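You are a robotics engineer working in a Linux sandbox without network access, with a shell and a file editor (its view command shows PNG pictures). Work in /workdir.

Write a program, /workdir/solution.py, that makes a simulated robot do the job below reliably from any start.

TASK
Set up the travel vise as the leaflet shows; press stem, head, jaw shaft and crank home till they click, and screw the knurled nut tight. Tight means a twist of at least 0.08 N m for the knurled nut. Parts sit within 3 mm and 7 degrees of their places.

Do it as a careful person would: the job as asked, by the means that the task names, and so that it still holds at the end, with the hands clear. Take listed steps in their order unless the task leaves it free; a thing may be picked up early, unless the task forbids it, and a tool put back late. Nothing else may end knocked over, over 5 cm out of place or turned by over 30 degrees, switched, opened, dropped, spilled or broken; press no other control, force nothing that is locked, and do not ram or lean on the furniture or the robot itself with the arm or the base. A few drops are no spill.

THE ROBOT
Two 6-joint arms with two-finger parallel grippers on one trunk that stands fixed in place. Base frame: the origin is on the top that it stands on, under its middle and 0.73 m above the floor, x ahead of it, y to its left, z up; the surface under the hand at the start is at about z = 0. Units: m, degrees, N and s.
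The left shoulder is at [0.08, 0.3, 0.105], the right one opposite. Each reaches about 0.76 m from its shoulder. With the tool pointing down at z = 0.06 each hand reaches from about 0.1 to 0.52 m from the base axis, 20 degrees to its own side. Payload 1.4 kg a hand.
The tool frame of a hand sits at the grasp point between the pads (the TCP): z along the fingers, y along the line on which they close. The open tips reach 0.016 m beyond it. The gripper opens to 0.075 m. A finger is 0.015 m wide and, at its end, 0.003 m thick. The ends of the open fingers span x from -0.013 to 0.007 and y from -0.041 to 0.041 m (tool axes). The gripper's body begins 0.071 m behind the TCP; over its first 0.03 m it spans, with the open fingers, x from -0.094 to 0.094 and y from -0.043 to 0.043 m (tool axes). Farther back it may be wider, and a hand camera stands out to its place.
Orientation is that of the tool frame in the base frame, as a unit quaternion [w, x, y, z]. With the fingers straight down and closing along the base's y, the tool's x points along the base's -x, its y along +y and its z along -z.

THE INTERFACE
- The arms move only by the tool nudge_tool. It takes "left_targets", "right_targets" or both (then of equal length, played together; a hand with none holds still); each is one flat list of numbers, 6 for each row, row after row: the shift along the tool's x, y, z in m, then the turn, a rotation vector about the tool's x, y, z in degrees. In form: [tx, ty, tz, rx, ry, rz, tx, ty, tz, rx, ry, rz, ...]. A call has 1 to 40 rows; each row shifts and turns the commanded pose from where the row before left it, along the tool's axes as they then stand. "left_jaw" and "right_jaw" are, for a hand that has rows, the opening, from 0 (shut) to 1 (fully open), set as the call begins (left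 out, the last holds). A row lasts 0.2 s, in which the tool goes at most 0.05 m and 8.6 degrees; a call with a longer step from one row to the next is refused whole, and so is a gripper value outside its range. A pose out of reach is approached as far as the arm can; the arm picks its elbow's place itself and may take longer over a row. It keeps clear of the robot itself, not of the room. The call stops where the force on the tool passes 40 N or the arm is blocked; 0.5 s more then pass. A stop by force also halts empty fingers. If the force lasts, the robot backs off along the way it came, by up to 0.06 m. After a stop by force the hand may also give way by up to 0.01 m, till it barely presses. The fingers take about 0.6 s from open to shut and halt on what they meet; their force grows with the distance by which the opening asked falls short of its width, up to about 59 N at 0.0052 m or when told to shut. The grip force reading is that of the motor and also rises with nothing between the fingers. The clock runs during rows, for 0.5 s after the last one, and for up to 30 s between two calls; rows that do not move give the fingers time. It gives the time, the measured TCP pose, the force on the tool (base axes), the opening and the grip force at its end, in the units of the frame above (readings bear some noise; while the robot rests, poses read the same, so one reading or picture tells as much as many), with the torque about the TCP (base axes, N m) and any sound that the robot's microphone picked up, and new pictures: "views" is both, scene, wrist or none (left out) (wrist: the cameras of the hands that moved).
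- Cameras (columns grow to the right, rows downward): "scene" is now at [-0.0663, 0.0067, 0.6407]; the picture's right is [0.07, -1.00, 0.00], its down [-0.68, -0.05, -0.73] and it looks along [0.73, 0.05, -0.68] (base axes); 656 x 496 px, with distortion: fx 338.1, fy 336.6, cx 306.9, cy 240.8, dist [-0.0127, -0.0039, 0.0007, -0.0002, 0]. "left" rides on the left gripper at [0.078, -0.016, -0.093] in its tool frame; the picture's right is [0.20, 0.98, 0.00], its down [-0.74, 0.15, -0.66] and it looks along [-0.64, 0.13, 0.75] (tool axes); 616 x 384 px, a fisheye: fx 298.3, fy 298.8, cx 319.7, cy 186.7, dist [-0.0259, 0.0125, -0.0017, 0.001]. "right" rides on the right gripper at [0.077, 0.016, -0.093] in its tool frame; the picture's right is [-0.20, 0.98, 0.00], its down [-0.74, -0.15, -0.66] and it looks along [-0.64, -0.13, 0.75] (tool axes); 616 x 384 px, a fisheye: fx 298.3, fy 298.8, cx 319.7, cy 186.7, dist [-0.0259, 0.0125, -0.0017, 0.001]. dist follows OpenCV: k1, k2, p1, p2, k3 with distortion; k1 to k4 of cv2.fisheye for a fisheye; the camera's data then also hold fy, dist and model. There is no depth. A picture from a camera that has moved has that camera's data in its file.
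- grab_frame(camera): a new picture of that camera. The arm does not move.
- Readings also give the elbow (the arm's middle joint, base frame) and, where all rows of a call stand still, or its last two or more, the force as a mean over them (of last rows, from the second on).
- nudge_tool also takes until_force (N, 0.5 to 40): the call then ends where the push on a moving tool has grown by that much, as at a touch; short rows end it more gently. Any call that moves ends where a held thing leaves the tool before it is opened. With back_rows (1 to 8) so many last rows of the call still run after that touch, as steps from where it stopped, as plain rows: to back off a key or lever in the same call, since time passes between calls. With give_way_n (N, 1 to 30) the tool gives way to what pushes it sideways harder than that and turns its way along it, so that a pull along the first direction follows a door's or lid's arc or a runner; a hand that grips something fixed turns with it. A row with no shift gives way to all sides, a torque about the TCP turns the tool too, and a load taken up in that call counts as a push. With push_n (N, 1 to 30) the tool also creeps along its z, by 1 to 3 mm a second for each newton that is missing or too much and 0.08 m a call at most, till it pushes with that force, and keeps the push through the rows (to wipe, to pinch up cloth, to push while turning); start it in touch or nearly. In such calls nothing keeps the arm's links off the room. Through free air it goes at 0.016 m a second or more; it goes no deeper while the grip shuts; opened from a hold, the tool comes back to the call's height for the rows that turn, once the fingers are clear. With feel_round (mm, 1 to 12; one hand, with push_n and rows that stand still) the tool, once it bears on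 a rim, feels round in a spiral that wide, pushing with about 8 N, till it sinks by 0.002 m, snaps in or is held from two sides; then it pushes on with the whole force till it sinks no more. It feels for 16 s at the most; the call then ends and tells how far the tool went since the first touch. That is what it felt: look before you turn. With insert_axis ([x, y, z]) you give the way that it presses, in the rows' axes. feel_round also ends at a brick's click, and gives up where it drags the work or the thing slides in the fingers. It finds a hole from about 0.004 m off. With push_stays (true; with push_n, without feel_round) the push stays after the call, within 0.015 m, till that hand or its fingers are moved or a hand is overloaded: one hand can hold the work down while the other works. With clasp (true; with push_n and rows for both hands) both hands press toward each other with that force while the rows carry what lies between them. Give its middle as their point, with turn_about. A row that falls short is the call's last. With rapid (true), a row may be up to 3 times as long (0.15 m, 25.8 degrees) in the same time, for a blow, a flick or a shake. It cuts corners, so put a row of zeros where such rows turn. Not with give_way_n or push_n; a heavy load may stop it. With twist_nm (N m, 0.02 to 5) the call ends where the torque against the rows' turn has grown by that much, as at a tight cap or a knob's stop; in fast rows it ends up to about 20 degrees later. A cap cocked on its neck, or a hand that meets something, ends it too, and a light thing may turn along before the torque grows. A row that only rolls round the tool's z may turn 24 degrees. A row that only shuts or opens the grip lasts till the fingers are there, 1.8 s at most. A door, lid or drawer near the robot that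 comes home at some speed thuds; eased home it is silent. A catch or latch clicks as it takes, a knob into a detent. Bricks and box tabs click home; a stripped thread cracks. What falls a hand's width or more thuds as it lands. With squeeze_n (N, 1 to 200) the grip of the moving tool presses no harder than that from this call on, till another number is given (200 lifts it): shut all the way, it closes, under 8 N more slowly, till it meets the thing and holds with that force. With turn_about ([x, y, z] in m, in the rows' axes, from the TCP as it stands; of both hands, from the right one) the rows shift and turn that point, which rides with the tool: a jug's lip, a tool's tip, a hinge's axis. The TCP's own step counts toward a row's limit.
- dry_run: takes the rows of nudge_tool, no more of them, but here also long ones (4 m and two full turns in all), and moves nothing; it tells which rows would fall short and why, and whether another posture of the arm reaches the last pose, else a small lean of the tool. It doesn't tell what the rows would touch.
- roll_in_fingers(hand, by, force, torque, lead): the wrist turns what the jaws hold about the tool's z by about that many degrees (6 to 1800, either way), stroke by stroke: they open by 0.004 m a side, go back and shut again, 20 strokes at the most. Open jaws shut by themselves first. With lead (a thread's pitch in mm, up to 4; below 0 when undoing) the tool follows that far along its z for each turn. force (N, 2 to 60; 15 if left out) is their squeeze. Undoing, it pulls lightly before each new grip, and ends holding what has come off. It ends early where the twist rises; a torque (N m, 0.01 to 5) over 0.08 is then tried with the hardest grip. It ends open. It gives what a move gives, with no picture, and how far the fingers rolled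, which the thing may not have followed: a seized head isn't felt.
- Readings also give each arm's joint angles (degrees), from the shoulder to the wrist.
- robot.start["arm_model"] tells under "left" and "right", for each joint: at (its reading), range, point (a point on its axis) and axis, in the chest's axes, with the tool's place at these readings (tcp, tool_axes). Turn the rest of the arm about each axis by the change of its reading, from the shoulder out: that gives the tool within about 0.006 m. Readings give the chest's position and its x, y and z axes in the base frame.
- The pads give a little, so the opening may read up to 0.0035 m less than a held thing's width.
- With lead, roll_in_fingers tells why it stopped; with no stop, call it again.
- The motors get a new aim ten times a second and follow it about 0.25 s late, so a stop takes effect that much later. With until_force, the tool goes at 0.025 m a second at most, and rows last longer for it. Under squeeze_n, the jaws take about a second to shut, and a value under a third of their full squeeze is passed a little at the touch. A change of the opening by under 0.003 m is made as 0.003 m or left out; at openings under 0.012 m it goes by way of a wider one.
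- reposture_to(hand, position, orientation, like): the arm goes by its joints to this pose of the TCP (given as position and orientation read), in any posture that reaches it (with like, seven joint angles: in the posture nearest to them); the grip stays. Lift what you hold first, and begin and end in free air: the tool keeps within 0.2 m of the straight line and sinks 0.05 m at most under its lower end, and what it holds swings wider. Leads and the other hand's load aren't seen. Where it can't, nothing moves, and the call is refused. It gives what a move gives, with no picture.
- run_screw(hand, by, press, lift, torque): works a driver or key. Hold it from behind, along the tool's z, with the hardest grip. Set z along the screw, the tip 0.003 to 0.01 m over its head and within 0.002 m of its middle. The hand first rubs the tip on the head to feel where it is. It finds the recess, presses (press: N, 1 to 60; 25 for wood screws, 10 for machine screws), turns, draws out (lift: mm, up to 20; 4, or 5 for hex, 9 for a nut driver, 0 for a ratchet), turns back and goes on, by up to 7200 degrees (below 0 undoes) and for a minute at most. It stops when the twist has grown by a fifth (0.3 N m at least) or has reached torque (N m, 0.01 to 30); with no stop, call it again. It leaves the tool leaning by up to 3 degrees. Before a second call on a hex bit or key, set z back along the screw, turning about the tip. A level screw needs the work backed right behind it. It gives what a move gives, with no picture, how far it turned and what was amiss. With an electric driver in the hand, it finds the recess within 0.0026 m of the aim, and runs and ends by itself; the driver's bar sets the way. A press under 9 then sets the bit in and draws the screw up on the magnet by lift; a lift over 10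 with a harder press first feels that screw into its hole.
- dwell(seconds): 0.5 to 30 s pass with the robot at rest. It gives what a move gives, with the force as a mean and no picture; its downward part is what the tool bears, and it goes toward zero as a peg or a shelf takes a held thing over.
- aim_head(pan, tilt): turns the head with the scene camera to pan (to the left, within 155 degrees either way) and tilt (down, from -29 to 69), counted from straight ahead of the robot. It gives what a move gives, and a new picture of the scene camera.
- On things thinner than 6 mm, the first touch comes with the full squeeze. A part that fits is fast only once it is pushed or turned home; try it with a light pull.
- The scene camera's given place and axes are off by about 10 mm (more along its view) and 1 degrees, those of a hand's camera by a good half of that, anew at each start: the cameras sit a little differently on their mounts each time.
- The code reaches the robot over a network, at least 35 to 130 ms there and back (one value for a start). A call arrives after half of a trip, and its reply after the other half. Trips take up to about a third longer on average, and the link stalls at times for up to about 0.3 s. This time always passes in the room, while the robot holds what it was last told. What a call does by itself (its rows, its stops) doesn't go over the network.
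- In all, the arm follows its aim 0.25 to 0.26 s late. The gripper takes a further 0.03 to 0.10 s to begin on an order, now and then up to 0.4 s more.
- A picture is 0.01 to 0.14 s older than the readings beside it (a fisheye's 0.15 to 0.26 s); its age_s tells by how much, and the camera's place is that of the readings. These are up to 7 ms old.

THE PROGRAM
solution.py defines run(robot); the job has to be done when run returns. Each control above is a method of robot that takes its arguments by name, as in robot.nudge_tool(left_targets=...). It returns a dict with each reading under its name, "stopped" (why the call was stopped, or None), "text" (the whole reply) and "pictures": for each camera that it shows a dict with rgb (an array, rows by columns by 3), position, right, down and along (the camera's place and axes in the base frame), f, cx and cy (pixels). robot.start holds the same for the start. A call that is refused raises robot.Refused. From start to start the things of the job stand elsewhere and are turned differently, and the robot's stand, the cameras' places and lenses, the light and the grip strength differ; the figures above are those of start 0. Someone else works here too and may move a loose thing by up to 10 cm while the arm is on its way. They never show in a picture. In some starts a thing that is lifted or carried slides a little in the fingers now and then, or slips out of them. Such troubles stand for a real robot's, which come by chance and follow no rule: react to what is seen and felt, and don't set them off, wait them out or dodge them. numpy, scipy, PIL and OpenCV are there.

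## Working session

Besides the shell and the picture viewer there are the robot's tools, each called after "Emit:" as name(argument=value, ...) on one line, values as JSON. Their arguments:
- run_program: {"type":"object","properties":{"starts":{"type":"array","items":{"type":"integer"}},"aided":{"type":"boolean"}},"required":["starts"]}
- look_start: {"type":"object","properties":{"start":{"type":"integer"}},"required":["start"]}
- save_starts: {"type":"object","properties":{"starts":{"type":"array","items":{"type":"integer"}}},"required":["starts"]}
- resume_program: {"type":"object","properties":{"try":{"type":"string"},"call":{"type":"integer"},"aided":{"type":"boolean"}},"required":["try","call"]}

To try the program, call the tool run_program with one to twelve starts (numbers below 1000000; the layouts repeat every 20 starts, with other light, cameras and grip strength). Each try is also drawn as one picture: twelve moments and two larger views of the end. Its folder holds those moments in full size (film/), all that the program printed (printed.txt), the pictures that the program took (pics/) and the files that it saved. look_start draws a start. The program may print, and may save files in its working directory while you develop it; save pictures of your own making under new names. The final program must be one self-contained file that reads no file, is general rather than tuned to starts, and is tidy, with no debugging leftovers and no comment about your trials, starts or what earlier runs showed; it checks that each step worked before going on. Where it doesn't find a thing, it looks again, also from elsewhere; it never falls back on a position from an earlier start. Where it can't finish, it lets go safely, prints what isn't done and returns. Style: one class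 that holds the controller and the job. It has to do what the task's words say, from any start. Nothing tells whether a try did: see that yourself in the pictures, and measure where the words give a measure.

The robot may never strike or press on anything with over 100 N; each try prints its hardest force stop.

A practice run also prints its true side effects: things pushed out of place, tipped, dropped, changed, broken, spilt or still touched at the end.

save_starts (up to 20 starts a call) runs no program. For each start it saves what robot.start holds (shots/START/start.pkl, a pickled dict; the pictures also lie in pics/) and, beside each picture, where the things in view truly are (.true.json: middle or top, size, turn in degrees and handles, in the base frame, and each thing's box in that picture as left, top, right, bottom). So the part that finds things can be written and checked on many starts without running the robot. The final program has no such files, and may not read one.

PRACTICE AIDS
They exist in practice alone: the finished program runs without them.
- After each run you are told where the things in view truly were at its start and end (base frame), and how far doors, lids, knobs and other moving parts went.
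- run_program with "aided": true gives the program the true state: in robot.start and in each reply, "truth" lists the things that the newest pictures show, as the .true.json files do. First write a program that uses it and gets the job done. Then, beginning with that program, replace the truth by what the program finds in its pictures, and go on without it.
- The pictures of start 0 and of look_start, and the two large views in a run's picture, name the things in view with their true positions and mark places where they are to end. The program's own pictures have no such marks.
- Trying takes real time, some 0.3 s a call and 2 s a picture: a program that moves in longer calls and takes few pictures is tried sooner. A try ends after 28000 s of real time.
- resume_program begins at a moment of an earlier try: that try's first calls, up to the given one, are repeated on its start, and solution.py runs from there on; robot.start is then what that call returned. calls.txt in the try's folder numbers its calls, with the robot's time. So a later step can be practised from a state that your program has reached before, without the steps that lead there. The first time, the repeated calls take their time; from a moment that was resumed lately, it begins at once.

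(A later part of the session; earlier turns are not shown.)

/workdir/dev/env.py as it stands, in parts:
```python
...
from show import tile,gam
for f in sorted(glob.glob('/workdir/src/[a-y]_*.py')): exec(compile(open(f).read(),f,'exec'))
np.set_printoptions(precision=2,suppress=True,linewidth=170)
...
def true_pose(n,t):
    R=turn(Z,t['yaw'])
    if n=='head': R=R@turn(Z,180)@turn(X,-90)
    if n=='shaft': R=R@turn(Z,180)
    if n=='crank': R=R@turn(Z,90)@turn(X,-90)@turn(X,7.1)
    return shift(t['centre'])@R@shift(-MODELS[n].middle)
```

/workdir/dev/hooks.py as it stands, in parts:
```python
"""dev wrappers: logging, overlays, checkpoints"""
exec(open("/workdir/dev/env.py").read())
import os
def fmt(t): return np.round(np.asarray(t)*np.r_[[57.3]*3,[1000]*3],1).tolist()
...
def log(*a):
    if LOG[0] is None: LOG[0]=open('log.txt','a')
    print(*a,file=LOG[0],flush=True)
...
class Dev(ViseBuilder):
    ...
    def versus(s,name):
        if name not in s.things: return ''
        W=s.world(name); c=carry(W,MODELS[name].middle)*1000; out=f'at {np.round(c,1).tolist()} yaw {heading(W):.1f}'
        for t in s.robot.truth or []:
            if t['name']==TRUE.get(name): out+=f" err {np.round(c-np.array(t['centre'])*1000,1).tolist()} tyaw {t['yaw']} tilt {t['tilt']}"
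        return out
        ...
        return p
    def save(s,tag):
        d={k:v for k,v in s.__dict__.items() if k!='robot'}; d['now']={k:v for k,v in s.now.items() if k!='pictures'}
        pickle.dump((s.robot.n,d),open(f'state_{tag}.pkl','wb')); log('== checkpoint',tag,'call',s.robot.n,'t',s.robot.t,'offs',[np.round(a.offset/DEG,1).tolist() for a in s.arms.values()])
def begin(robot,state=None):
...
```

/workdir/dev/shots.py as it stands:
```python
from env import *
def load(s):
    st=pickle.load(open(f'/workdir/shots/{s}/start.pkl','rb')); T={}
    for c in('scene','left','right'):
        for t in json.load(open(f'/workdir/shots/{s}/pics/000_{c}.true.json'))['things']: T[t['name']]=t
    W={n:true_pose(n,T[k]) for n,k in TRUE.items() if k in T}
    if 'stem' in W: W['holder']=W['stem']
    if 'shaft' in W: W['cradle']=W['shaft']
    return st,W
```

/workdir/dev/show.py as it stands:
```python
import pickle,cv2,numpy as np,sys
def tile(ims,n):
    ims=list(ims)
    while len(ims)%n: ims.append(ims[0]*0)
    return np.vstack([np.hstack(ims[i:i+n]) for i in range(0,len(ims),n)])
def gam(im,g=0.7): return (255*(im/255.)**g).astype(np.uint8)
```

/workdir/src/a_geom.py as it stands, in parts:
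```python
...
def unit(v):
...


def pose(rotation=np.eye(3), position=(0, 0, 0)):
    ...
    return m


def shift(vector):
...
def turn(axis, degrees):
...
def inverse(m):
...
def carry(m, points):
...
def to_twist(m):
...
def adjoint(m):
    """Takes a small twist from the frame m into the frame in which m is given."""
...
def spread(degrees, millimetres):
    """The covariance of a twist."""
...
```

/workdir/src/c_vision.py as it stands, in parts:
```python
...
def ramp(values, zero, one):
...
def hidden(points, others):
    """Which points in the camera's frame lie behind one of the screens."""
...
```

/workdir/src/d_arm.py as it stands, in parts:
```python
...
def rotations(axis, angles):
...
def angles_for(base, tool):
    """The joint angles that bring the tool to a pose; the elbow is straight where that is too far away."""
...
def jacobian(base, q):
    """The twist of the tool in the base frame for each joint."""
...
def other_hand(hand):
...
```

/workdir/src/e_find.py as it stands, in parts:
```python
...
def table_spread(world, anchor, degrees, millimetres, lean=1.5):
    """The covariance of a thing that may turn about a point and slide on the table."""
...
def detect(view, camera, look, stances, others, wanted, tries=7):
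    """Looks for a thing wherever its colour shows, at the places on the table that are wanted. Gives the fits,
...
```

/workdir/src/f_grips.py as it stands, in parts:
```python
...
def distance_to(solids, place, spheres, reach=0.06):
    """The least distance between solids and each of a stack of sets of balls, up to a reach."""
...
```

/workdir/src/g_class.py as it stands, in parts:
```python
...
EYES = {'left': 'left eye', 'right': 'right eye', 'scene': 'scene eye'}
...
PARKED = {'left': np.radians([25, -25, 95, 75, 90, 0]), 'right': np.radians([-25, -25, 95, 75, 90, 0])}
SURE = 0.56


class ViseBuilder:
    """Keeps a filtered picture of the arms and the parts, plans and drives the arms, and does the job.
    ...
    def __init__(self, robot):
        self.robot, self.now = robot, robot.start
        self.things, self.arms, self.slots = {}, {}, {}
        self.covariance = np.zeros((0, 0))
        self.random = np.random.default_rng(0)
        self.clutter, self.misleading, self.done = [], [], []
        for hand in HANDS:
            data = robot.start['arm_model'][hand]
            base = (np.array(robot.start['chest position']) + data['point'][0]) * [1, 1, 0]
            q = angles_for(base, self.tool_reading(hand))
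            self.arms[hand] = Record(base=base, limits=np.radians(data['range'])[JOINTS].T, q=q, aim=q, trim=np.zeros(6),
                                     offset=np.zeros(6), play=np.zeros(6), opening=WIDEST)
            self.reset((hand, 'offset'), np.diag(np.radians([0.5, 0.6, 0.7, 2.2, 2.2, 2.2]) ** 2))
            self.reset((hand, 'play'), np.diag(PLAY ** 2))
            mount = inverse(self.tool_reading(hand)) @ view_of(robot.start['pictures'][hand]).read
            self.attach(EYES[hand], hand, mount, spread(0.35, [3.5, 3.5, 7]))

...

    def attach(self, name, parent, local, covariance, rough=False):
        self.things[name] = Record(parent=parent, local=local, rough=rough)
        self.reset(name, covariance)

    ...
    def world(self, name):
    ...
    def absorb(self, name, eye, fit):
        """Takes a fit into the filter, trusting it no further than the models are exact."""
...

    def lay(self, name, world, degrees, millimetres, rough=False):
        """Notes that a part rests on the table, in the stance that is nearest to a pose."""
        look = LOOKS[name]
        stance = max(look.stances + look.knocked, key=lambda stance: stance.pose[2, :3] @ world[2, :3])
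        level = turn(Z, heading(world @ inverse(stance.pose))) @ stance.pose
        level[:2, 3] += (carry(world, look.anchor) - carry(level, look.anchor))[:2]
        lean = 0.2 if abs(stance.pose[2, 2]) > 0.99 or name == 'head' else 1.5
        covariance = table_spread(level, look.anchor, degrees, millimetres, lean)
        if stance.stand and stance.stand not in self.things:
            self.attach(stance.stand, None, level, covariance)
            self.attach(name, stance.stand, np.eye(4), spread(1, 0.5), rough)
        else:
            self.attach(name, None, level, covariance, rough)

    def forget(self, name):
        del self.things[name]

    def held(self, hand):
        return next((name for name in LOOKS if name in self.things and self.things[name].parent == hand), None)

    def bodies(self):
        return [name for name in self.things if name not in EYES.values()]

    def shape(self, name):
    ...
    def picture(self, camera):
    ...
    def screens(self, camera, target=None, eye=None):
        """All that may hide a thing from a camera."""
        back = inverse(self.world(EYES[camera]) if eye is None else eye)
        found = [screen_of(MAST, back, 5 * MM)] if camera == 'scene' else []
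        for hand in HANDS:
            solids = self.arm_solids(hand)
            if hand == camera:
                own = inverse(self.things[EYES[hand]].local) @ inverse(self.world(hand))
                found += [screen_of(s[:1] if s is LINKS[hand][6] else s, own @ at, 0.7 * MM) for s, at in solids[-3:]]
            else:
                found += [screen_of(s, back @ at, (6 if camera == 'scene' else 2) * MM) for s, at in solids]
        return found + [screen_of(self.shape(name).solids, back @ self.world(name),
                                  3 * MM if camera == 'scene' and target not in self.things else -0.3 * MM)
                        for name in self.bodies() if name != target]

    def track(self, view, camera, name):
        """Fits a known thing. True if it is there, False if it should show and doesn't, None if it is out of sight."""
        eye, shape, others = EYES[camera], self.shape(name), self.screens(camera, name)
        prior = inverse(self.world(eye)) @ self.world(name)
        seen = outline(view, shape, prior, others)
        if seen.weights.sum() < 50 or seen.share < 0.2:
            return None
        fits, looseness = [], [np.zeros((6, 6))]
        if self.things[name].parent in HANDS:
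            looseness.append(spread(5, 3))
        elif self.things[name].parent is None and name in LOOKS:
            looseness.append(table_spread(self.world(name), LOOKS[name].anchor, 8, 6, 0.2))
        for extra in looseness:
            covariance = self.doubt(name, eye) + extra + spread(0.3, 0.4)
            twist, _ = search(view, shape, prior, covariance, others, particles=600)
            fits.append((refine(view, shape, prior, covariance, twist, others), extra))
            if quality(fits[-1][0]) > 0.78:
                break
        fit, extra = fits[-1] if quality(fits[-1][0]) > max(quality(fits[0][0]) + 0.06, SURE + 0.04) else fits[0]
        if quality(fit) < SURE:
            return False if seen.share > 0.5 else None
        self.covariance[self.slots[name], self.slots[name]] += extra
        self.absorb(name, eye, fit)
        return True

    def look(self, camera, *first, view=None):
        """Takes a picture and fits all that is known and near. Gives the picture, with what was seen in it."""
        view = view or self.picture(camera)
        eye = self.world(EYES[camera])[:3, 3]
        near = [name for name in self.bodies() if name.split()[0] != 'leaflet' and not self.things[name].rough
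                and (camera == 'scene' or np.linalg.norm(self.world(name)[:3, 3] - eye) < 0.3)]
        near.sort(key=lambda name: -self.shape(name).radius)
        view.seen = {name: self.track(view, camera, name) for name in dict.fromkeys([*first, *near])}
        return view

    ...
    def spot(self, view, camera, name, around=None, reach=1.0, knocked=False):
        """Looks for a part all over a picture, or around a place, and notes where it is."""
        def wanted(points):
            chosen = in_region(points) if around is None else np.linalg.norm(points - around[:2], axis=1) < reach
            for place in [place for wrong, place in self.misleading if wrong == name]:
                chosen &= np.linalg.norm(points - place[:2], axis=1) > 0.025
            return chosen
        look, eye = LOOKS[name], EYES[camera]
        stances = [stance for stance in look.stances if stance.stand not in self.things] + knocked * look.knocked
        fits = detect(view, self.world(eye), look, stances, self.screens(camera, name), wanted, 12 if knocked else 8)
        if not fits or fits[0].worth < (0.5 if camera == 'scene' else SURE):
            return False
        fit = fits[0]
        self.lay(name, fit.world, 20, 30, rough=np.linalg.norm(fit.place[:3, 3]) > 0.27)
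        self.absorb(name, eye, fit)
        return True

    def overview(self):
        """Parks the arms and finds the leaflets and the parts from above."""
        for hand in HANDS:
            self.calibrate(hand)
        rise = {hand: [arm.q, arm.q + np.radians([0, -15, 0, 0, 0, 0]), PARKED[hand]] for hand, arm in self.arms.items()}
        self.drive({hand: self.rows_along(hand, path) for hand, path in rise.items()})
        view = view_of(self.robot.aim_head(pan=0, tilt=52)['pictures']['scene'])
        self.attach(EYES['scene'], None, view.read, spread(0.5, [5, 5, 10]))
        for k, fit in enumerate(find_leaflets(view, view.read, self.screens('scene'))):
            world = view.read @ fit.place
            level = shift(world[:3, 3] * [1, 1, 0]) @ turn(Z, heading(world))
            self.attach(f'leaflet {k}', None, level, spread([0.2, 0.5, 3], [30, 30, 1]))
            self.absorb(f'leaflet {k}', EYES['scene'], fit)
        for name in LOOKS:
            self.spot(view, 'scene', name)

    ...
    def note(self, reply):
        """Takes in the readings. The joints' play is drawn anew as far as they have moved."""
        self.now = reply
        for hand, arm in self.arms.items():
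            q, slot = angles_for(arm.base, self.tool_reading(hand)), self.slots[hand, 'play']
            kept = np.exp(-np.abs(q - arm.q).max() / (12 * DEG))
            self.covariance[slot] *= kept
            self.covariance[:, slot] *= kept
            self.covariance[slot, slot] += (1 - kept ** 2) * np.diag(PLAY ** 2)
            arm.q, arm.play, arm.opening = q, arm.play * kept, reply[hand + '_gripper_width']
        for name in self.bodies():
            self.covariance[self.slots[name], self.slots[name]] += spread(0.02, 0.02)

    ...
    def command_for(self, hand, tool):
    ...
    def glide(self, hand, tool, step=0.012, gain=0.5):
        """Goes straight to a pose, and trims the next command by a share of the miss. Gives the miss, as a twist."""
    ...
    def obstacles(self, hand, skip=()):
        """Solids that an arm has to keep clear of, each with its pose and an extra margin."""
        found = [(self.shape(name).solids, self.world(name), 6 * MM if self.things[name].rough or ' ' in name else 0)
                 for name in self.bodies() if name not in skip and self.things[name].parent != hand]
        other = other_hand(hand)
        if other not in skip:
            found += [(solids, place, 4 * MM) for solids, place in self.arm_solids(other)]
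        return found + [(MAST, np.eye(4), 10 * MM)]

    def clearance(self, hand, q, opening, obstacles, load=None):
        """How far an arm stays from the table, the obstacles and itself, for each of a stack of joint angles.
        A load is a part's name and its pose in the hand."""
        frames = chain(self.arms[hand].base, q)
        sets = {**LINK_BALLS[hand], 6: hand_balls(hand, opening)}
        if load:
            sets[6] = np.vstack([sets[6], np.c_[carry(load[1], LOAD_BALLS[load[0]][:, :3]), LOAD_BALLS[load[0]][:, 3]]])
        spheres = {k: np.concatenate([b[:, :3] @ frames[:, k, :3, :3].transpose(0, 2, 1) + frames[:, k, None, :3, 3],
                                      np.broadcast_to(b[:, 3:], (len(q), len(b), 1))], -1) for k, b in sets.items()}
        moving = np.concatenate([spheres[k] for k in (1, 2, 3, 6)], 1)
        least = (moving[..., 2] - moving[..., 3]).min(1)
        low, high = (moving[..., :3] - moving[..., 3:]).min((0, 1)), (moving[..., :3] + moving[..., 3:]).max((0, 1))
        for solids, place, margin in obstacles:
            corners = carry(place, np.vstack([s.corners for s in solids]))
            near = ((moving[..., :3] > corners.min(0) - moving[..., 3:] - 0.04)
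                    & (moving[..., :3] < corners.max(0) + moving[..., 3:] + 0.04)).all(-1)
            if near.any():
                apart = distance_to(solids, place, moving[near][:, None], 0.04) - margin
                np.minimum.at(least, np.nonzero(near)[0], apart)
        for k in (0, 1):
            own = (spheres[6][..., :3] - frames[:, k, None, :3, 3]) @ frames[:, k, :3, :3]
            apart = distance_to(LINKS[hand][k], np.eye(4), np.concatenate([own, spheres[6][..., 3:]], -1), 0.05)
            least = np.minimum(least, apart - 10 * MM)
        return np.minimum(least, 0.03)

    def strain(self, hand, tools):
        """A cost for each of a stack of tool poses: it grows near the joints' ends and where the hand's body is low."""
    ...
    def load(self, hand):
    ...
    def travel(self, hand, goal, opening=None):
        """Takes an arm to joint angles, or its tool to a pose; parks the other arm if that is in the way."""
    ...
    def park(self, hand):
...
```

View /workdir/v/lay.png

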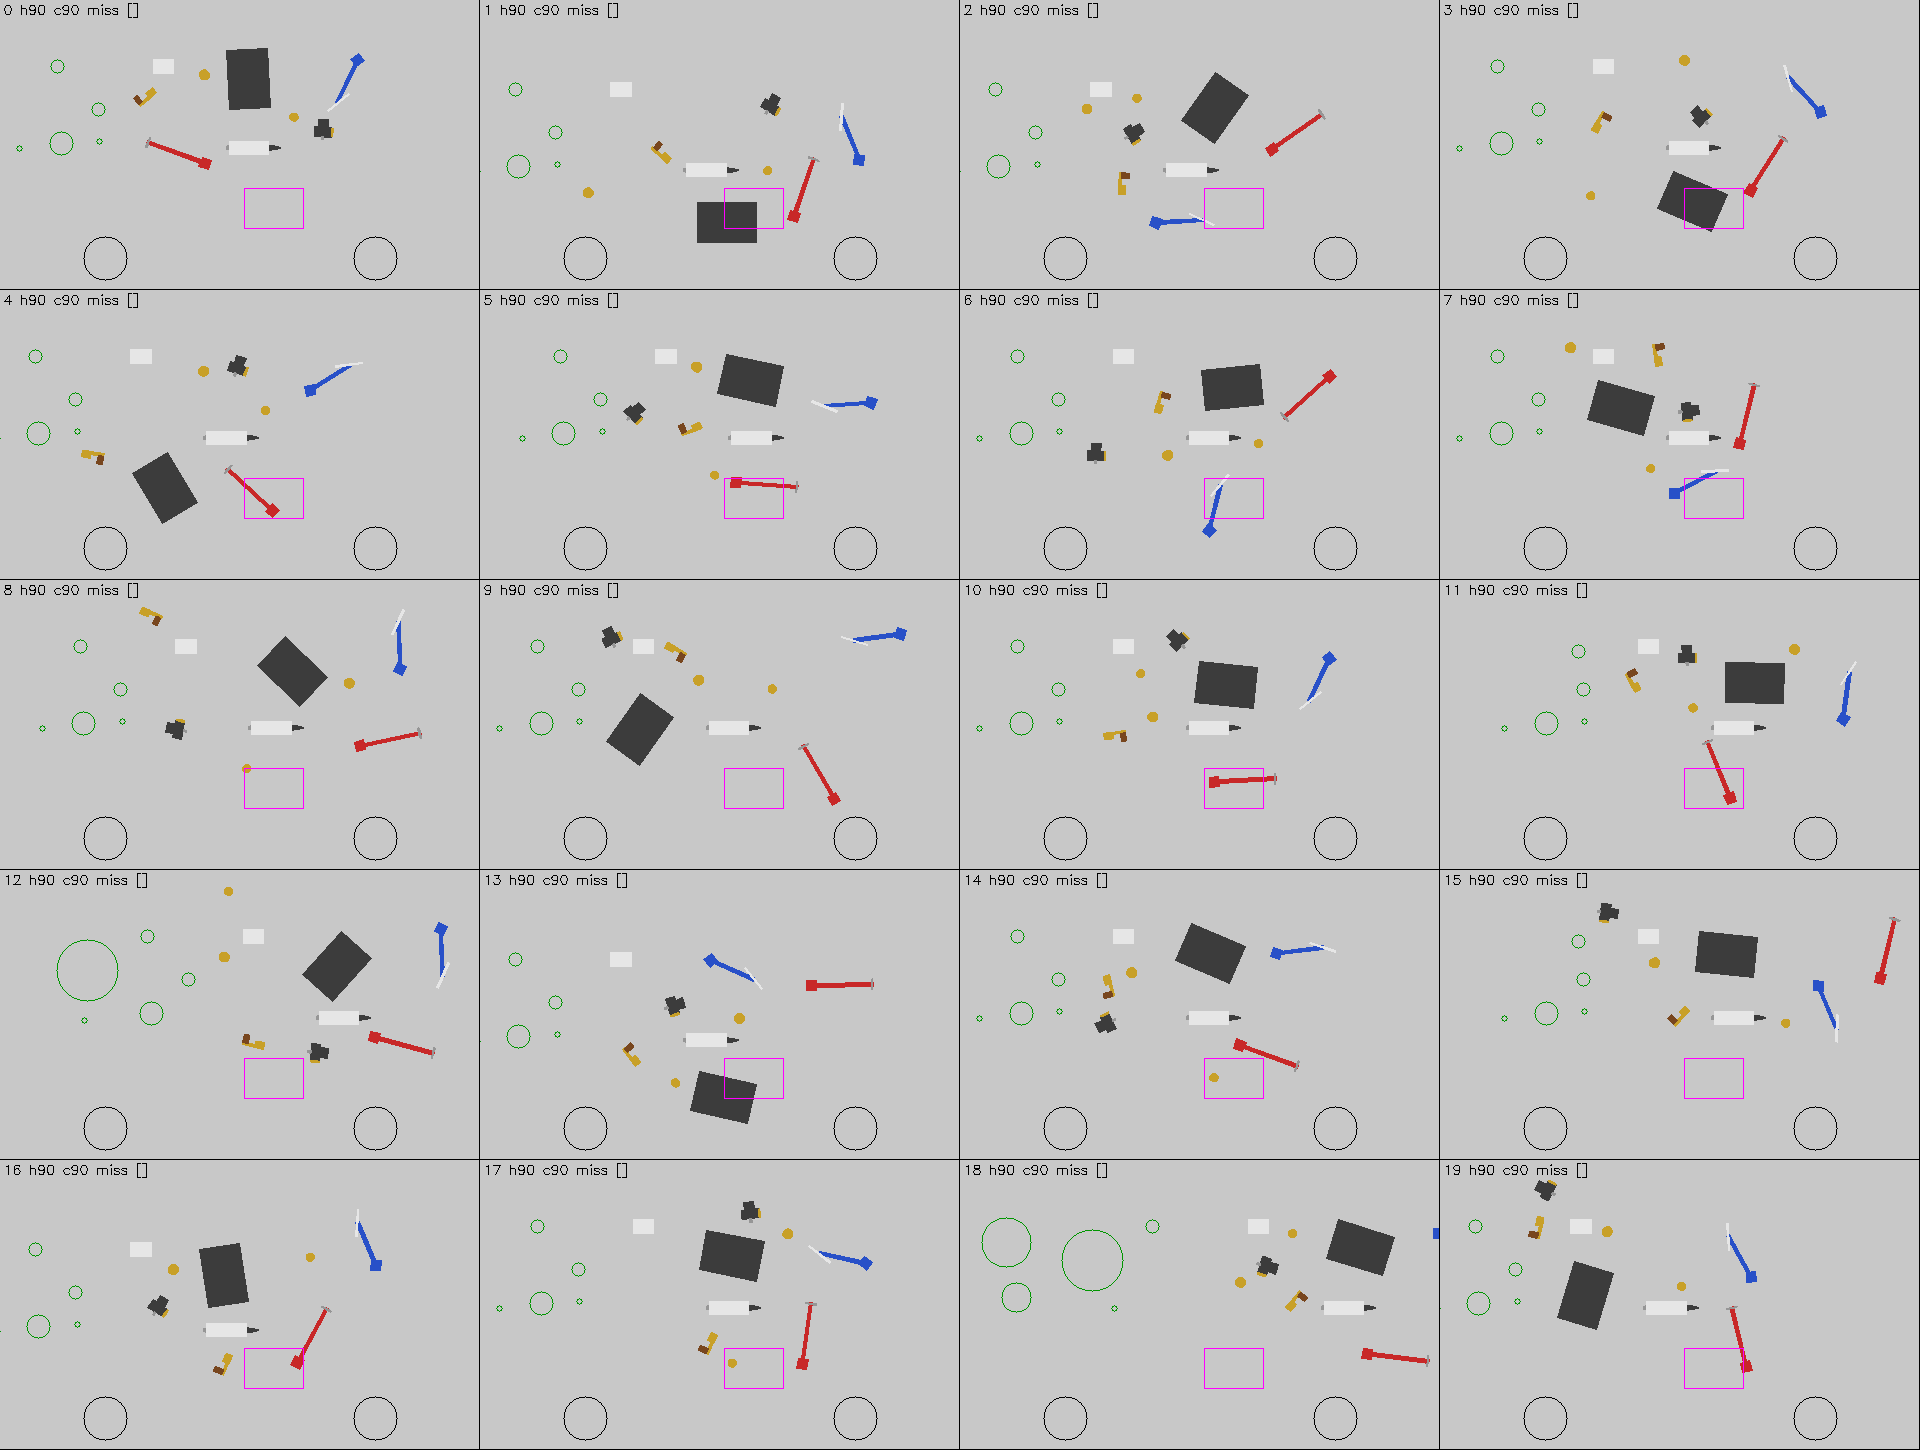

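```bash
cd /workdir/src; python - <<'E'
s=open('g_class.py').read()
s=s.replace('''    def forget(self, name):
        del self.things[name]
''','''    def forget(self, name):
        """Drops what is known of a part, and of the stand that it is in."""
        parent = self.things.pop(name).parent
        if parent in STANDS:
            del self.things[parent]

    def loosen(self, name, covariance):
        self.covariance[self.slots[name], self.slots[name]] += covariance
''')
s=s.replace("        self.covariance[self.slots[name], self.slots[name]] += extra\n","        self.loosen(name, extra)\n")
s=s.replace("            self.covariance[self.slots[name], self.slots[name]] += spread(0.02, 0.02)","            self.loosen(name, spread(0.02, 0.02))")
s=s.replace('''        look, eye = LOOKS[name], EYES[camera]
        stances = [stance for stance in look.stances if stance.stand not in self.things] + knocked * look.knocked
        fits = detect(view, self.world(eye), look, stances, self.screens(camera, name), wanted, 12 if knocked else 8)
        if not fits or fits[0].worth < (0.5 if camera == 'scene' else SURE):
            return False
        fit = fits[0]
        self.lay(name, fit.world, 20, 30, rough=np.linalg.norm(fit.place[:3, 3]) > 0.27)
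        self.absorb(name, eye, fit)
        return True
''','''        look, eye, known = LOOKS[name], EYES[camera], self.things.get(name)
        stances = [stance for stance in look.stances if stance.stand not in self.things or known and known.parent]
        fits = detect(view, self.world(eye), look, stances + knocked * look.knocked, self.screens(camera, name), wanted,
                      12 if knocked else 8)
        if not fits or fits[0].worth < (0.5 if camera == 'scene' else SURE):
            return False
        fit = fits[0]
        if not known or np.greater(gap(self.world(name), fit.world), (0.03, 12)).any():
            if known:
                self.forget(name)
            self.lay(name, fit.world, 20, 30)
        self.absorb(name, eye, fit)
        self.things[name].rough = np.linalg.norm(fit.place[:3, 3]) > 0.27
        if self.things[name].rough:
            self.loosen(self.things[name].parent or name, table_spread(fit.world, look.anchor, 3, 2, 0.1))
        return True
''')
s=s.replace("    def lay(self, name, world, degrees, millimetres, rough=False):","    def lay(self, name, world, degrees, millimetres):")
s=s.replace("spread(1, 0.5), rough)","spread(1, 0.5))").replace("self.attach(name, None, level, covariance, rough)","self.attach(name, None, level, covariance)")
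s=s.replace('''    def attach(self, name, parent, local, covariance, rough=False):
        self.things[name] = Record(parent=parent, local=local, rough=rough)''','''    def attach(self, name, parent, local, covariance):
        self.things[name] = Record(parent=parent, local=local, rough=False)''')
s=s.replace('''                        for name in self.bodies() if name != target]''','''                        for name in self.bodies() if name != target
                        and not (name in STANDS and target in self.things and self.things[target].rough)]''')
s=s.replace('''and not self.things[name].rough
                and (camera''','''and not self.rough(name)
                and (camera''')
s=s.replace('''    def bodies(self):''','''    def rough(self, name):
        """Whether a thing, or what stands in it, has been seen only from afar."""
        return any(thing.rough for key, thing in self.things.items() if name in (key, thing.parent))

    def bodies(self):''')
s=s.replace("6 * MM if self.things[name].rough or ' ' in name else 0","6 * MM if self.rough(name) or ' ' in name else 0")
s=s.replace("SURE = 0.56\n","STANDS = ('holder', 'cradle')\nSURE = 0.56\n")
s=s.replace("        self.clutter, self.misleading, self.done = [], [], []\n","        self.clutter, self.misleading, self.done, self.site = [], [], [], SITE\n")
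s=s.replace("STANDS = (","SITE = shift([0.17, -0.04, 0]) @ turn(Z, -90)\nSTANDS = (")
open('g_class.py','w').write(s)
E
cat > h_plan.py <<'E'

    def upright(self, hand, tool):
        """A pose, leaned outward about the TCP as far as the wrist needs it to be."""
        arm = self.arms[hand]
        normal = unit(np.cross(Z, tool[:3, 3] - arm.base))
        for degrees in range(0, 60, 2):
            leaned = pose(turn(normal, -degrees)[:3, :3] @ tool[:3, :3], tool[:3, 3])
            if (angles_for(arm.base, leaned) - arm.offset)[3] < arm.limits[1][3] - 3 * DEG:
                return leaned
        return tool

    def vantage(self, hand, point, name=None, distance=0.18, toward=None):
        """Joint angles at which the hand's camera sees a point, from a direction if one is asked for."""
        arm, mount = self.arms[hand], self.things[EYES[hand]].local
        swing = np.arctan2(*(point - arm.base)[1::-1])
        angles = np.radians(list(itertools.product(range(80, 200, 10), range(-40, 41, 20), range(-90, 91, 30))))
        tools = np.tile(np.eye(4), (len(angles), 1, 1))
        tools[:, :3, :3] = (rotations(Z, swing) @ rotations(Y, angles[:, 0]) @ rotations(X, angles[:, 1])
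                            @ rotations(Z, angles[:, 2]))
        sight = unit(np.array([-0.36, -0.09 * np.sign(mount[1, 3]), 0.93]))
        tools[:, :3, 3] = point - tools[:, :3, :3] @ (mount[:3, 3] + distance * sight)
        q, sights = angles_for(arm.base, tools), tools[:, :3, :3] @ sight
        costs = self.strain(hand, tools) + 0.15 * np.abs(q - arm.q).sum(1)
        costs += 4 * np.abs(sights[:, 2] + 0.8) if toward is None else 3 * np.linalg.norm(sights - toward, axis=1)
        obstacles, best = self.obstacles(hand) + self.clutter, (np.inf, None)
        for k in np.argsort(costs)[:120]:
            if costs[k] < best[0] and self.clearance(hand, q[k:k + 1], arm.opening, obstacles, self.load(hand)) > 0.02:
                eye = tools[k] @ mount
                points = carry(self.world(name), MODELS[name].spots[::8]) if name in self.things else point[None]
                covered = hidden(carry(inverse(eye), points), self.screens(hand, name, eye)).mean()
                best = min(best, (costs[k] + 5 * covered, k), key=lambda option: option[0])
        return None if best[1] is None else q[best[1]]

    def seats(self, name):
        """The poses in which a part may sit in the vise."""
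        if name == 'pedestal':
            return [self.site]
        fit = FITS[name]
        parent = self.world(fit.parent) if fit.parent in self.done else self.seats(fit.parent)[0]
        return [parent @ seat for seat in fit.seats]

    def room_on_table(self, name, places, keep_site_free=True):
        """How far a part at each of these poses is from all else on the table."""
        shape = LOAD_BALLS[name]
        spheres = np.concatenate([shape[:, :3] @ places[:, :3, :3].transpose(0, 2, 1) + places[:, None, :3, 3],
                                  np.broadcast_to(shape[:, 3:], (len(places), len(shape), 1))], -1)
        solids = [(self.shape(other).solids, self.world(other)) for other in self.bodies()
                  if other != name and self.things[other].parent not in HANDS]
        solids += [item[:2] for item in self.clutter] + [(MAST, np.eye(4))] + keep_site_free * [(WORK_ROOM, self.site)]
        solids += [(LINKS[hand][0], shift(arm.base)) for hand, arm in self.arms.items()]
        return np.min([distance_to(*item, spheres, 0.04) for item in solids], axis=0)

    def stages(self, name):
        """Free poses on the table at which a part can be set down, with a cost for being near other things."""
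        look, middle = LOOKS[name], MODELS[name].middle
        stances = look.stances if look.stances[0].stand is None else look.knocked
        places = np.array([shift([x, y, 0]) @ turn(Z, yaw) @ shift(-carry(stance.pose, middle) * [1, 1, 0]) @ stance.pose
                           for x in np.arange(0.17, 0.43, 0.05) for y in np.arange(-0.25, 0.21, 0.05)
                           for stance in stances for yaw in range(0, look.period if stance.pose[2, 2] > 0.9 else 360, 30)])
        room = self.room_on_table(name, places)
        chosen = np.argsort(self.random.uniform(0, 0.004, len(room)) - room)[:300]
        chosen = chosen[room[chosen] > 0.012]
        return places[chosen], ramp(room[chosen], 0.04, 0.01)

    def passable(self, name, hand, k, place, back, tool=None):
        """The opening with which the hand can take or leave a part at a place, or None. It carries it as far as back."""
        grips, base = GRIPS[name], self.arms[hand].base
        tool = place @ grips.poses[k] if tool is None else tool
        obstacles = self.obstacles(hand, (name, other_hand(hand))) + self.clutter
        q = angles_for(base, np.array([shift(t * back) @ tool for t in (0, 0.3, 0.6, 1)]))
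        if self.clearance(hand, q, grips.widths[k], obstacles).min() < -1 * MM:
            return None
        q = angles_for(base, np.array([self.upright(hand, tool @ shift(-t * HOVER * Z)) for t in (0, 0.3, 0.6, 1)]))
        obstacles.append((MODELS[name].solids, tool @ inverse(grips.poses[k]), 0))
        for extra, needed in ((0.024, 3 * MM), (0.016, 1 * MM), (0.012, -1 * MM)):
            rooms = self.clearance(hand, q, min(grips.widths[k] + extra, WIDEST), obstacles, floor=needed + 1 * MM)
            if rooms.min() > needed and rooms[-1] > 4 * MM:
                return min(grips.widths[k] + extra, WIDEST)
        return None

    def grip_costs(self, name, places, back, lean=0):
        """The cost of each place, hand and grip; with a lean, the part is turned by that about the line of the pads."""
        tools = places[:, None] @ (GRIPS[name].poses @ shift(PAD) @ turn(Y, lean) @ shift(-PAD))
        raised = shift(back) @ tools
        return np.stack([self.strain(hand, tools) + 0.5 * self.strain(hand, raised) for hand in HANDS], 1)

    def plan(self, name, aside=False):
        """The first of the cheapest moves that bring a part to its seat: the hand, the grip, the opening, and either
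        the seat's number or the place on the table where it is to be gripped anew."""
        grips, fit, start, seats = GRIPS[name], FITS.get(name), self.world(name), np.array(self.seats(name))
        back = LIFT * Z if fit is None else seats[0, :3, :3] @ -fit.way * (fit.travel + 0.012)
        first = self.grip_costs(name, start[None], LIFT * Z)[0] + grips.costs
        last = self.grip_costs(name, seats, back) + self.fitting_costs(name, seats)
        stages, checked = None, {}

        def passable(costs, index, hand, k, place, way, tool=None):
            key = id(costs), index
            if key not in checked:
                checked[key] = self.passable(name, HANDS[hand], k, place, way, tool)
            if checked[key] is None:
                costs[index] = np.inf
            return checked[key]

        def least(costs):
            return np.unravel_index(np.argmin(costs), costs.shape)

        for _ in range(1500):
            direct = first + last + (np.inf if aside else 0)
            seat, hand, k = least(direct)
            if stages is None and direct.min() > REGRIP + 1.5:
                stages, crowding = self.stages(name)
                takes = self.grip_costs(name, stages, LIFT * Z) + grips.costs
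                leaves = np.array([self.grip_costs(name, stages, LIFT * Z, lean) + abs(lean) / 8 for lean in LEANS])
                leaves += crowding[:, None, None] + REGRIP
            if stages is not None and len(stages):
                onward = (takes + last.min(0)).min((1, 2))
                by_stage = first + leaves.min(0) + np.minimum(onward, 30 + takes.min((1, 2)))[:, None, None]
                if by_stage.min() < direct.min():
                    stage, hand, k = least(by_stage)
                    lean = leaves[:, stage, hand, k].argmin()
                    tool = stages[stage] @ grips.poses[k] @ shift(PAD) @ turn(Y, LEANS[lean]) @ shift(-PAD)
                    place = tool @ inverse(grips.poses[k])
                    drop = shift(-Z * carry(place, MODELS[name].corners)[:, 2].min())
                    seat, next_hand, j = least(takes[stage] + last)
                    if (passable(first, (hand, k), hand, k, start, LIFT * Z)
                            and passable(leaves, (lean, stage, hand, k), hand, k, place, LIFT * Z, drop @ tool)
                            and (onward[stage] == np.inf
                                 or passable(last, (seat, next_hand, j), next_hand, j, seats[seat], back)
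                                 and passable(takes, (stage, next_hand, j), next_hand, j, stages[stage], LIFT * Z))):
                        return Record(hand=HANDS[hand], grip=k, opening=checked[id(first), (hand, k)], seat=None,
                                      place=drop @ place, cost=by_stage.min())
                    continue
            if direct.min() == np.inf:
                break
            if (passable(first, (hand, k), hand, k, start, LIFT * Z)
                    and passable(last, (seat, hand, k), hand, k, seats[seat], back)):
                return Record(hand=HANDS[hand], grip=k, opening=checked[id(first), (hand, k)], seat=seat,
                              place=seats[seat], cost=direct.min())
        raise RuntimeError(f'no grip on the {name} was found')

    def fitting_costs(self, name, seats):
        """What speaks against each grip for putting a part in its seat."""
        tools = seats[:, None] @ GRIPS[name].poses
        costs = np.zeros((len(seats), 2, tools.shape[1]))
        if name == 'nut':
            costs += np.where(tools[:, None, :, 2, 2] < -0.999, 0, np.inf)
        if name in ('shaft', 'crank'):
            costs[:, int(name == 'crank')] = np.inf
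        if name in FITS:
            costs[..., np.abs(GRIPS[name].poses[:, :3, 1] @ FITS[name].way) > 0.9] += np.inf
        return costs
E
python - <<'E'
s=open('/workdir/src/g_class.py').read()
s=s.replace("STANDS = (","WORK_ROOM = [box((-110, 190), (-60, 60), (0, 100), DARK)]\nHOVER, LIFT, REGRIP, LEANS = 0.04, 0.03, 3.0, (0, -10, 10, -20, 20)\nSTANDS = (")
s=s.replace('''    def clearance(self, hand, q, opening, obstacles, load=None):
        """How far an arm stays from the table, the obstacles and itself, for each of a stack of joint angles.
        A load is a part's name and its pose in the hand."""''','''    def clearance(self, hand, q, opening, obstacles, load=None, floor=0):
        """How far an arm stays from the table, the obstacles and itself, for each of a stack of joint angles.
        A load is a part's name and its pose in the hand; the table counts as lower by the floor."""''')
s=s.replace("        least = (moving[..., 2] - moving[..., 3]).min(1)\n        low, high = (moving[..., :3] - moving[..., 3:]).min((0, 1)), (moving[..., :3] + moving[..., 3:]).max((0, 1))\n","        least = (moving[..., 2] - moving[..., 3]).min(1) + floor\n")
open('/workdir/src/g_class.py','w').write(s)
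s=open('/workdir/dev/env.py').read()
s=s.replace("for f in sorted(glob.glob('/workdir/src/[a-y]_*.py')): exec(compile(open(f).read(),f,'exec'))","SRC=''.join(open(f).read() for f in sorted(glob.glob('/workdir/src/[a-y]_*.py')))\n_f=f'/tmp/src_{__import__(\"zlib\").crc32(SRC.encode())}.py'; open(_f,'w').write(SRC); exec(compile(SRC,_f,'exec'))")
s=s.replace("@turn(X,7.1)","@turn(X,-7.1)")
open('/workdir/dev/env.py','w').write(s)
E
cd ../dev; cat > t11.py <<'E'
from shots import *
class R: pass
def world_of(s):
    st,W=load(s); r=R(); r.start=st; j=ViseBuilder(r)
    for h in HANDS: j.arms[h].q=j.arms[h].aim=PARKED[h]
    for n in LOOKS: j.lay(n,W[n],1,1)
    T={t['name']:t for t in json.load(open(f'/workdir/shots/{s}/pics/000_scene.true.json'))['things']}
    c=W['cradle'][:3,3]
    for k in(0,1): j.attach(f'leaflet {k}',None,shift([c[0]+.225,c[1]+.55*k,0]),spread(1,1))
    return j
if __name__=='__main__':
  for s in map(int,sys.argv[1:]):
    j=world_of(s); out=f'{s}:'
    def show(n,m,t): return f" {n[:3]}{m.hand[0].upper()}{'' if m.seat is not None else '>'}{m.cost:.1f}"+(f'({t:.0f}s)' if t>3 else '')
    for n in LOOKS:
        if n!='pedestal' and distance_to(WORK_ROOM,j.site,np.c_[carry(j.world(n),LOAD_BALLS[n][:,:3]),LOAD_BALLS[n][:,3]])<0:
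            t=time.time()
            try: m=j.plan(n,True); j.lay(n,m.place,1,1); out+=show(n,m,time.time()-t)
            except RuntimeError as e: out+=f' {n}!!'
    out+=' |'
    for n in ['pedestal',*FITS]:
        for k in range(4):
            t=time.time()
            try: m=j.plan(n)
            except RuntimeError as e: out+=f' {n}!!({time.time()-t:.0f}s)'; break
            out+=show(n,m,time.time()-t)
            if m.seat is not None: break
            j.lay(n,m.place,1,1)
        if n=='pedestal': j.lay(n,j.site,1,1)
        else: j.attach(n,FITS[n].parent,FITS[n].seats[0],spread(1,1))
        j.done.append(n)
    print(out,flush=True)
E
(timeout 560 python t11.py 0 1 2 3 4 5 6 7 8 9 > /tmp/a.txt 2>&1 & timeout 560 python t11.py 10 11 12 13 14 15 16 17 18 19 > /tmp/b.txt 2>&1; wait); cat /tmp/a.txt /tmp/b.txt
```

```text
0: | pedR0.0 steL0.0 sleL0.0 resL1.2 scrR0.0 heaR>34.0 heaR>7.8 heaL0.0 shaR0.0 craL>35.0 craL>35.0 craL>35.0 craL>35.0 nutR>33.0 nutR>33.0 nutR>33.0 nutR>33.0
1: resL>3.0 | pedL0.0 steL0.0 sleL0.0 resL0.0 scrR2.1 heaL>7.5 heaL0.0 shaL>3.0 shaR0.0 craL>35.0 craL>35.0 craL>35.0 craL>35.0 nutR>33.0 nutR>33.0 nutR>33.0 nutR>33.0
2: scrR>3.0 | pedL0.0 steL0.0 sleL0.0 resL0.0 scrR0.0 heaL>7.5 heaL0.0 shaL>3.0 shaR0.0 craL>35.0 craL>35.0 craL>35.0 craL>35.0 nutL>33.0 nutL>33.0 nutR>33.0 nutR>33.0
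3: resR>3.0 | pedL0.0 steL0.0 sleR0.0 resR0.0 scrR2.2 heaR>7.8 heaR0.0 shaR0.0 craL>35.0 craL>35.0 craL>35.0 craL>35.0 nutR>33.0 nutR>33.0 nutL>33.0 nutL>33.0
4: resR>3.0 | pedL0.0 steL0.0 sleL0.0 resR0.0 scrR0.0 heaR>7.5 heaR0.0 shaR0.0 craL>35.0 craL>35.0 craL>35.0 craL>35.0 nutR>33.0 nutR>33.0 nutL>33.0 nutL>33.0
5: resL>3.0 nutL>33.0 | pedR0.0 steL0.0 sleL0.0 resL0.0 scrR0.2 heaL>7.5 heaL0.0 shaR0.0 craL>35.0 craL>35.0 craR>35.0 craR>35.0 nutL>33.0 nutL>33.0 nutL>33.0 nutL>33.0
6: scrR>4.3 | pedR0.0 steL0.0 sleL0.0 resR0.0 scrL0.0 heaL>7.8 heaL0.0 shaR0.0 craL>35.0 craL>35.0 craL>35.0 craL>35.0 nutR>33.0 nutR>33.0 nutL>33.0 nutL>33.0
7: scrL>3.0 nutL>33.0 | pedL0.0 steL0.0 sleL0.0 resL0.0 scrL0.0 heaL>7.5 heaL0.0 shaR0.0 craL>35.0 craL>35.0 craL>35.0 craL>35.0 nutL>33.0 nutL>33.0 nutL>33.0 nutL>33.0
8: nutL>33.0 | pedR0.0 steL0.0 sleR0.0 resR0.0 scrR2.1 heaR>7.5 heaR0.0 shaR0.0 crank!!(1s) nutL>33.0 nutL>33.0 nutL>33.0 nutL>33.0
9: resL>6.4 | pedL0.0 steL0.0 sleL0.0 resL0.2 scrR0.3 heaL>7.5 heaL0.0 shaR0.0 craL>35.1 craL>35.0 craL>35.0 craL>35.0 nutR>33.0 nutR>33.0 nutL>33.0 nutL>33.0
10: resL>3.0 | pedL0.0 steL0.0 sleL0.0 resL0.0 scrR0.0 heaR>7.5 heaR0.0 shaR0.0 craL>35.0 craL>35.0 craL>35.0 craL>35.0 nutL>33.0 nutL>33.0 nutL>33.0 nutL>33.0
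11: resL>3.0 | pedR0.0 steL0.0 sleR0.0 resL0.0 scrR2.1 heaL>7.8 heaL0.0 shaR0.0 craL>35.0 craL>35.0 craL>35.0 craL>35.0 nutR>33.0 nutR>33.0 nutL>33.0 nutL>33.0
12: heaL>7.8 | pedR0.0 steR0.0 sleR0.0 resR0.0 scrR0.7 heaL0.0 shaR0.0 craL>35.9 craL>35.0 craL>35.0 craL>35.0 nut!!(1s)
13: | pedL0.0 steL0.0 sleL0.0 resR0.0 scrR0.0 heaL>7.5 heaL0.0 shaL>3.0 shaR0.0 craL>35.0 craR>35.0 craR>35.0 craL>35.0 nutR>33.0 nutR>33.0 nutL>33.0 nutL>33.0
14: resR>3.0 nutL>33.0 | pedL0.0 steL0.0 sleL0.0 resR0.0 scrR0.0 heaR>7.5 heaR0.0 shaR0.0 craL>35.0 craL>35.0 craR>35.0 craR>35.0 nutL>33.0 nutL>33.0 nutL>33.0 nutL>33.0
15: | pedR0.0 steL0.0 sleL0.0 resR2.2 scrR0.0 head!!(1s) shaR0.0 craL>35.0 craL>35.0 craL>35.0 craL>35.0 nutR>33.0 nutR>33.0 nutR>33.0 nutR>33.0
16: resR>3.0 craL>35.0 | pedL0.0 steL0.0 sleL0.0 resR0.0 scrR2.1 heaL>7.8 heaL0.0 shaL>3.0 shaR0.0 craL>35.0 craL>35.0 craL>35.0 craL>35.0 nutR>33.0 nutR>33.0 nutR>33.0 nutL>33.0
17: resR>3.0 craL>35.0 nutR>33.0 | pedL0.0 steL0.0 sleR0.0 resL0.0 scrR2.3 heaR>7.5 heaR0.0 shaR0.0 craL>35.0 craL>35.0 craL>35.0 craL>35.0 nutR>33.0 nutR>33.0 nutR>33.0 nutR>33.0
18: | pedR0.0 steR0.0 sleL0.0 resR0.3 scrR0.0 heaL>7.5 heaL0.0 shaR0.1 craR>35.0 craR>35.0 craR>35.0 craL>35.0 nutR>33.0 nutL>33.0 nutR>33.0 nutR>33.0
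19: resR>3.0 | pedL0.0 steL0.0 sleL0.0 resL0.0 scrL1.6 head!!(1s) shaR0.0 craL>35.0 craL>35.0 craL>35.0 craL>35.0 nutR>33.0 nutR>33.0 nutL>33.0 nutL>33.0
```

```bash
cd /workdir/src; cat > i_act.py <<'E'

    # ------------------------------------------------------------ finding

    def nearest_hands(self, point):
        """The free hands, the nearest first."""
        return sorted((hand for hand in HANDS if not self.held(hand) and hand != self.steadying),
                      key=lambda hand: np.linalg.norm(self.arms[hand].base - point))

    def visit(self, point, name=None, distance=0.18):
        """Brings a free hand's camera to where it sees a point. Gives the hand, or None."""
        for crowded in (False, True):
            for hand in self.nearest_hands(point):
                if crowded and other_hand(hand) in self.nearest_hands(point):
                    self.park(other_hand(hand))
                q = self.vantage(hand, point, name, distance)
                if q is not None and (crowded or np.linalg.norm(self.arms[hand].base - point) < 0.48):
                    self.travel(hand, q, WIDEST)
                    return hand
                if not crowded:
                    break
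        return None

    def confirm(self, name, knocked=False):
        """Looks closely at the place where a part is thought to be."""
        point = carry(self.world(name), LOOKS[name].anchor)
        hand = self.visit(point, name, 0.24 if MODELS[name].radius > 0.06 else 0.18)
        if hand and self.spot(self.look(hand), hand, name, point, 0.1 if name == 'pedestal' else 0.06, knocked):
            self.things[name].rough = False
            return True
        self.misleading.append((name, point))
        self.forget(name)
        return False

    def outlooks(self, name):
        """Pictures in which to look for a lost part: from above, then from the hands all over the table."""
        for hand in self.nearest_hands(0 * X):
            self.park(hand)
        for _ in range(2):
            yield 'scene', self.picture('scene')
        for x, y in itertools.product((0.2, 0.36, 0.52), (0, -0.18, 0.18, -0.36, 0.34)):
            hand = self.visit(np.array([x, y, 0]), distance=0.28)
            if hand:
                yield hand, self.look(hand)

    def find(self, name):
        """Makes sure of where a part is."""
        knocked = name in self.fumbled
        if name in self.things and (not self.things[name].rough or self.confirm(name, knocked)):
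            return
        for camera, view in self.outlooks(name):
            if self.spot(view, camera, name, knocked=knocked) and self.confirm(name, knocked):
                return
        self.misleading = []
        self.fumbled.add(name)
        raise RuntimeError(f'the {name} was not found')

    # ------------------------------------------------------------ taking and leaving

    def withdraw(self, hand):
        """Draws a hand back along its fingers."""
        self.glide(hand, self.upright(hand, self.world(hand) @ shift(-HOVER * Z)), 0.008, gain=0)

    def reach_for(self, hand, name, grip, opening):
        """Brings the open fingers round a part. False if it is not where it was."""
        planned = self.world(name)
        self.travel(hand, self.upright(hand, planned @ grip @ shift(-HOVER * Z)), opening)
        for back in (HOVER, HOVER / 2):
            self.settle(hand, self.upright(hand, self.world(name) @ grip @ shift(-back * Z)), 2 * MM, 3)
            if self.look(hand, name).seen[name] is False:
                self.things[name].rough = True
                return False
            if np.greater(gap(planned @ grip, self.world(name) @ grip), (0.012, 10 if name != 'nut' else 180)).any():
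                return False
        self.glide(hand, self.world(name) @ grip @ shift(-4 * MM * Z), 0.005)
        self.settle(hand, self.world(name) @ grip)
        return True

    def pick(self, name, move):
        """Grips a part and lifts it. False if it was not where it was thought to be."""
        hand, grip, width = move.hand, GRIPS[name].poses[move.grip], GRIPS[name].widths[move.grip]
        if not self.reach_for(hand, name, grip, move.opening):
            return False
        miss = (inverse(self.world(name) @ grip) @ self.world(hand))[:3, 3] * [1, 0, 1]
        self.set_jaw(hand, 0, squeeze_n=200)
        if not -4.5 * MM < self.arms[hand].opening - width < 2 * MM:
            self.set_jaw(hand, move.opening)
            self.withdraw(hand)
            self.things[name].rough = True
            return False
        own = adjoint(grip @ shift(PAD))
        self.attach(name, hand, inverse(grip @ shift(miss)), own @ spread(1.5, [0.8, 0.4, 0.8]) @ own.T)
        self.glide(hand, shift(LIFT * Z) @ self.world(hand), 0.006)
        self.check_hold(hand, name)
        return True

    def check_hold(self, hand, name, *others):
        if self.arms[hand].opening < 1 * MM or self.look(hand, name, *others).seen[name] is False:
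            raise RuntimeError(f'the {name} does not sit in the fingers as it should')

    def let_go(self, hand, extra=0.016):
        width = self.arms[hand].opening
        self.set_jaw(hand, width + 0.006)
        self.set_jaw(hand, width + extra)

    def put(self, name, move):
        """Sets a held part down on the table."""
        hand = move.hand

        def tool(height):
            return shift(height * Z) @ move.place @ inverse(self.things[name].local)
        self.travel(hand, tool(LIFT))
        self.settle(hand, tool(0.012), 1.5 * MM)
        self.check_hold(hand, name)
        self.settle(hand, tool(0.006), 1.5 * MM)
        for height in np.arange(4, -9, -1.5) * MM:
            self.glide(hand, tool(height), gain=0)
            if self.world(hand)[2, 3] - tool(height)[2, 3] > 3.5 * MM:
                break
        place = self.world(name)
        self.glide(hand, shift(-2 * MM * Z) @ self.world(hand), gain=0)
        self.let_go(hand)
        self.lay(name, place, 3, 2)
        self.withdraw(hand)
        self.things[name].rough = not self.look(hand, name).seen[name]

    def fetch(self, name, aside=False):
        """Takes a part with a grip in which it can go to its seat, or only puts it aside. Gives the move."""
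        for _ in range(8):
            self.find(name)
            move = self.plan(name, aside)
            if self.pick(name, move):
                if move.seat is not None:
                    return move
                self.put(name, move)
                if aside:
                    return move
        raise RuntimeError(f'the {name} could not be taken')

    # ------------------------------------------------------------ fitting

    def pushing(self, hand, tool, force):
        """The command at which the soft arm holds a pose and pushes with a force at its pads."""
        arm = self.arms[hand]
        wrench = np.r_[np.cross(carry(tool, PAD), force), force]
        return self.command_for(hand, tool) + jacobian(arm.base, self.angles(hand)).T @ wrench / STIFFNESS

    def standoff(self, name, seat):
        """How far a part still has to go to its seat, and how far its mouth is off to the side."""
        fit = FITS[name]
        off = carry(inverse(self.world(fit.parent) @ seat) @ self.world(name), fit.mouth) - fit.mouth
        return -off @ fit.way, off - (off @ fit.way) * fit.way

    def insert(self, name, move):
        """Guides a held part into its place, as far as it goes without force."""
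        hand, fit = move.hand, FITS[name]
        seat, landmarks = fit.seats[move.seat], self.done[::-1][:1]

        def tool(depth, aside=0 * X, twist=0):
            return (self.world(fit.parent) @ seat @ shift(aside - depth * fit.way) @ turn(fit.way, twist)
                    @ inverse(self.things[name].local))
        self.travel(hand, tool(fit.travel + 0.012))
        for gap_left in (0.012, 0.005, 0.005, 0.005):
            self.settle(hand, tool(fit.travel + gap_left))
            before = tool(fit.travel)
            self.check_hold(hand, name, *landmarks)
            if gap_left < 0.01 and gap(before, tool(fit.travel))[0] < 0.6 * MM:
                break
        self.settle(hand, tool(fit.travel + 0.004), 0.5 * MM)
        for depth in np.arange(fit.travel + 0.003, fit.travel - 0.009, -0.001):
            self.glide(hand, tool(depth), gain=0.4 if depth > fit.travel else 0)
            self.report(name, seat, depth)
        self.look(hand, name)
        for depth in np.arange(depth - 0.002, -0.006, -0.002):
            self.glide(hand, tool(depth), gain=0)
            self.report(name, seat, depth)
        self.look(hand, name)
        self.report(name, seat, depth)
E
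python - <<'E'
s=open('/workdir/src/g_class.py').read()
s=s.replace("self.done, self.site = [], [], [], SITE\n","self.done, self.fumbled = [], [], [], set()\n        self.site, self.steadying = SITE, None\n")
open('/workdir/src/g_class.py','w').write(s)
s=open('/workdir/dev/hooks.py').read()
s=s.replace("    def save(s,tag):",'''    def report(s,name,seat,depth,tag=''):
        d,a=s.standoff(name,seat); h=s.things[name].parent; r=to_twist(inverse(s.world(FITS[name].parent)@seat)@s.world(name))[:3]/DEG
        log(f'  {s.robot.n} {tag} cmd {depth*1000:.1f} at {d*1000:.1f} side {np.round(a*1000,1).tolist()} rot {np.round(r,1).tolist()} F {s.now.get(str(h)+"_force")}')
    def plan(s,name,*a):
        t=time.time(); m=super().plan(name,*a); T=s.world(name)@GRIPS[name].poses[m.grip]
        log('PLAN',name,m.hand,'grip',m.grip,'seat',m.seat,f'cost {m.cost:.1f} open {m.opening*1000:.0f} q',np.round(angles_for(s.arms[m.hand].base,T)/DEG).tolist(),'->',np.round(angles_for(s.arms[m.hand].base,m.place@GRIPS[name].poses[m.grip])/DEG).tolist(),np.round(m.place[:3,3]*1000).tolist(),f'{time.time()-t:.1f}s'); return m
    def set_jaw(s,hand,o,**k):
        n=s.held(hand); super().set_jaw(hand,o,**k); log(' jaw',s.robot.n,hand,f'{o*1000:.0f} -> {s.arms[hand].opening*1000:.1f}',s.now[hand+'_grasp_force'])
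    def settle(s,hand,tool,*a,**k):
        n=s.robot.n; super().settle(hand,tool,*a,**k); m=to_twist(inverse(tool)@s.world(hand))
        if np.linalg.norm(m[3:])>0.002: log(' settle',n,s.robot.n,fmt(m))
    def save(s,tag):''')
open('/workdir/dev/hooks.py','w').write(s)
E
cat > /workdir/solution.py <<'E'
import sys; sys.path.insert(0,'/workdir/dev')
from hooks import *
def run(robot):
    j=begin(robot)
    try:
        j.overview(); j.save('overview')
        m=j.fetch('pedestal'); j.put('pedestal',m); j.done.append('pedestal'); log(j.versus('pedestal')); j.save('pedestal')
        m=j.fetch('stem'); j.save('stemheld'); j.insert('stem',m); j.save('stemin')
    except Exception:
        import traceback; log(traceback.format_exc())
E
```

```text
(no output)
```

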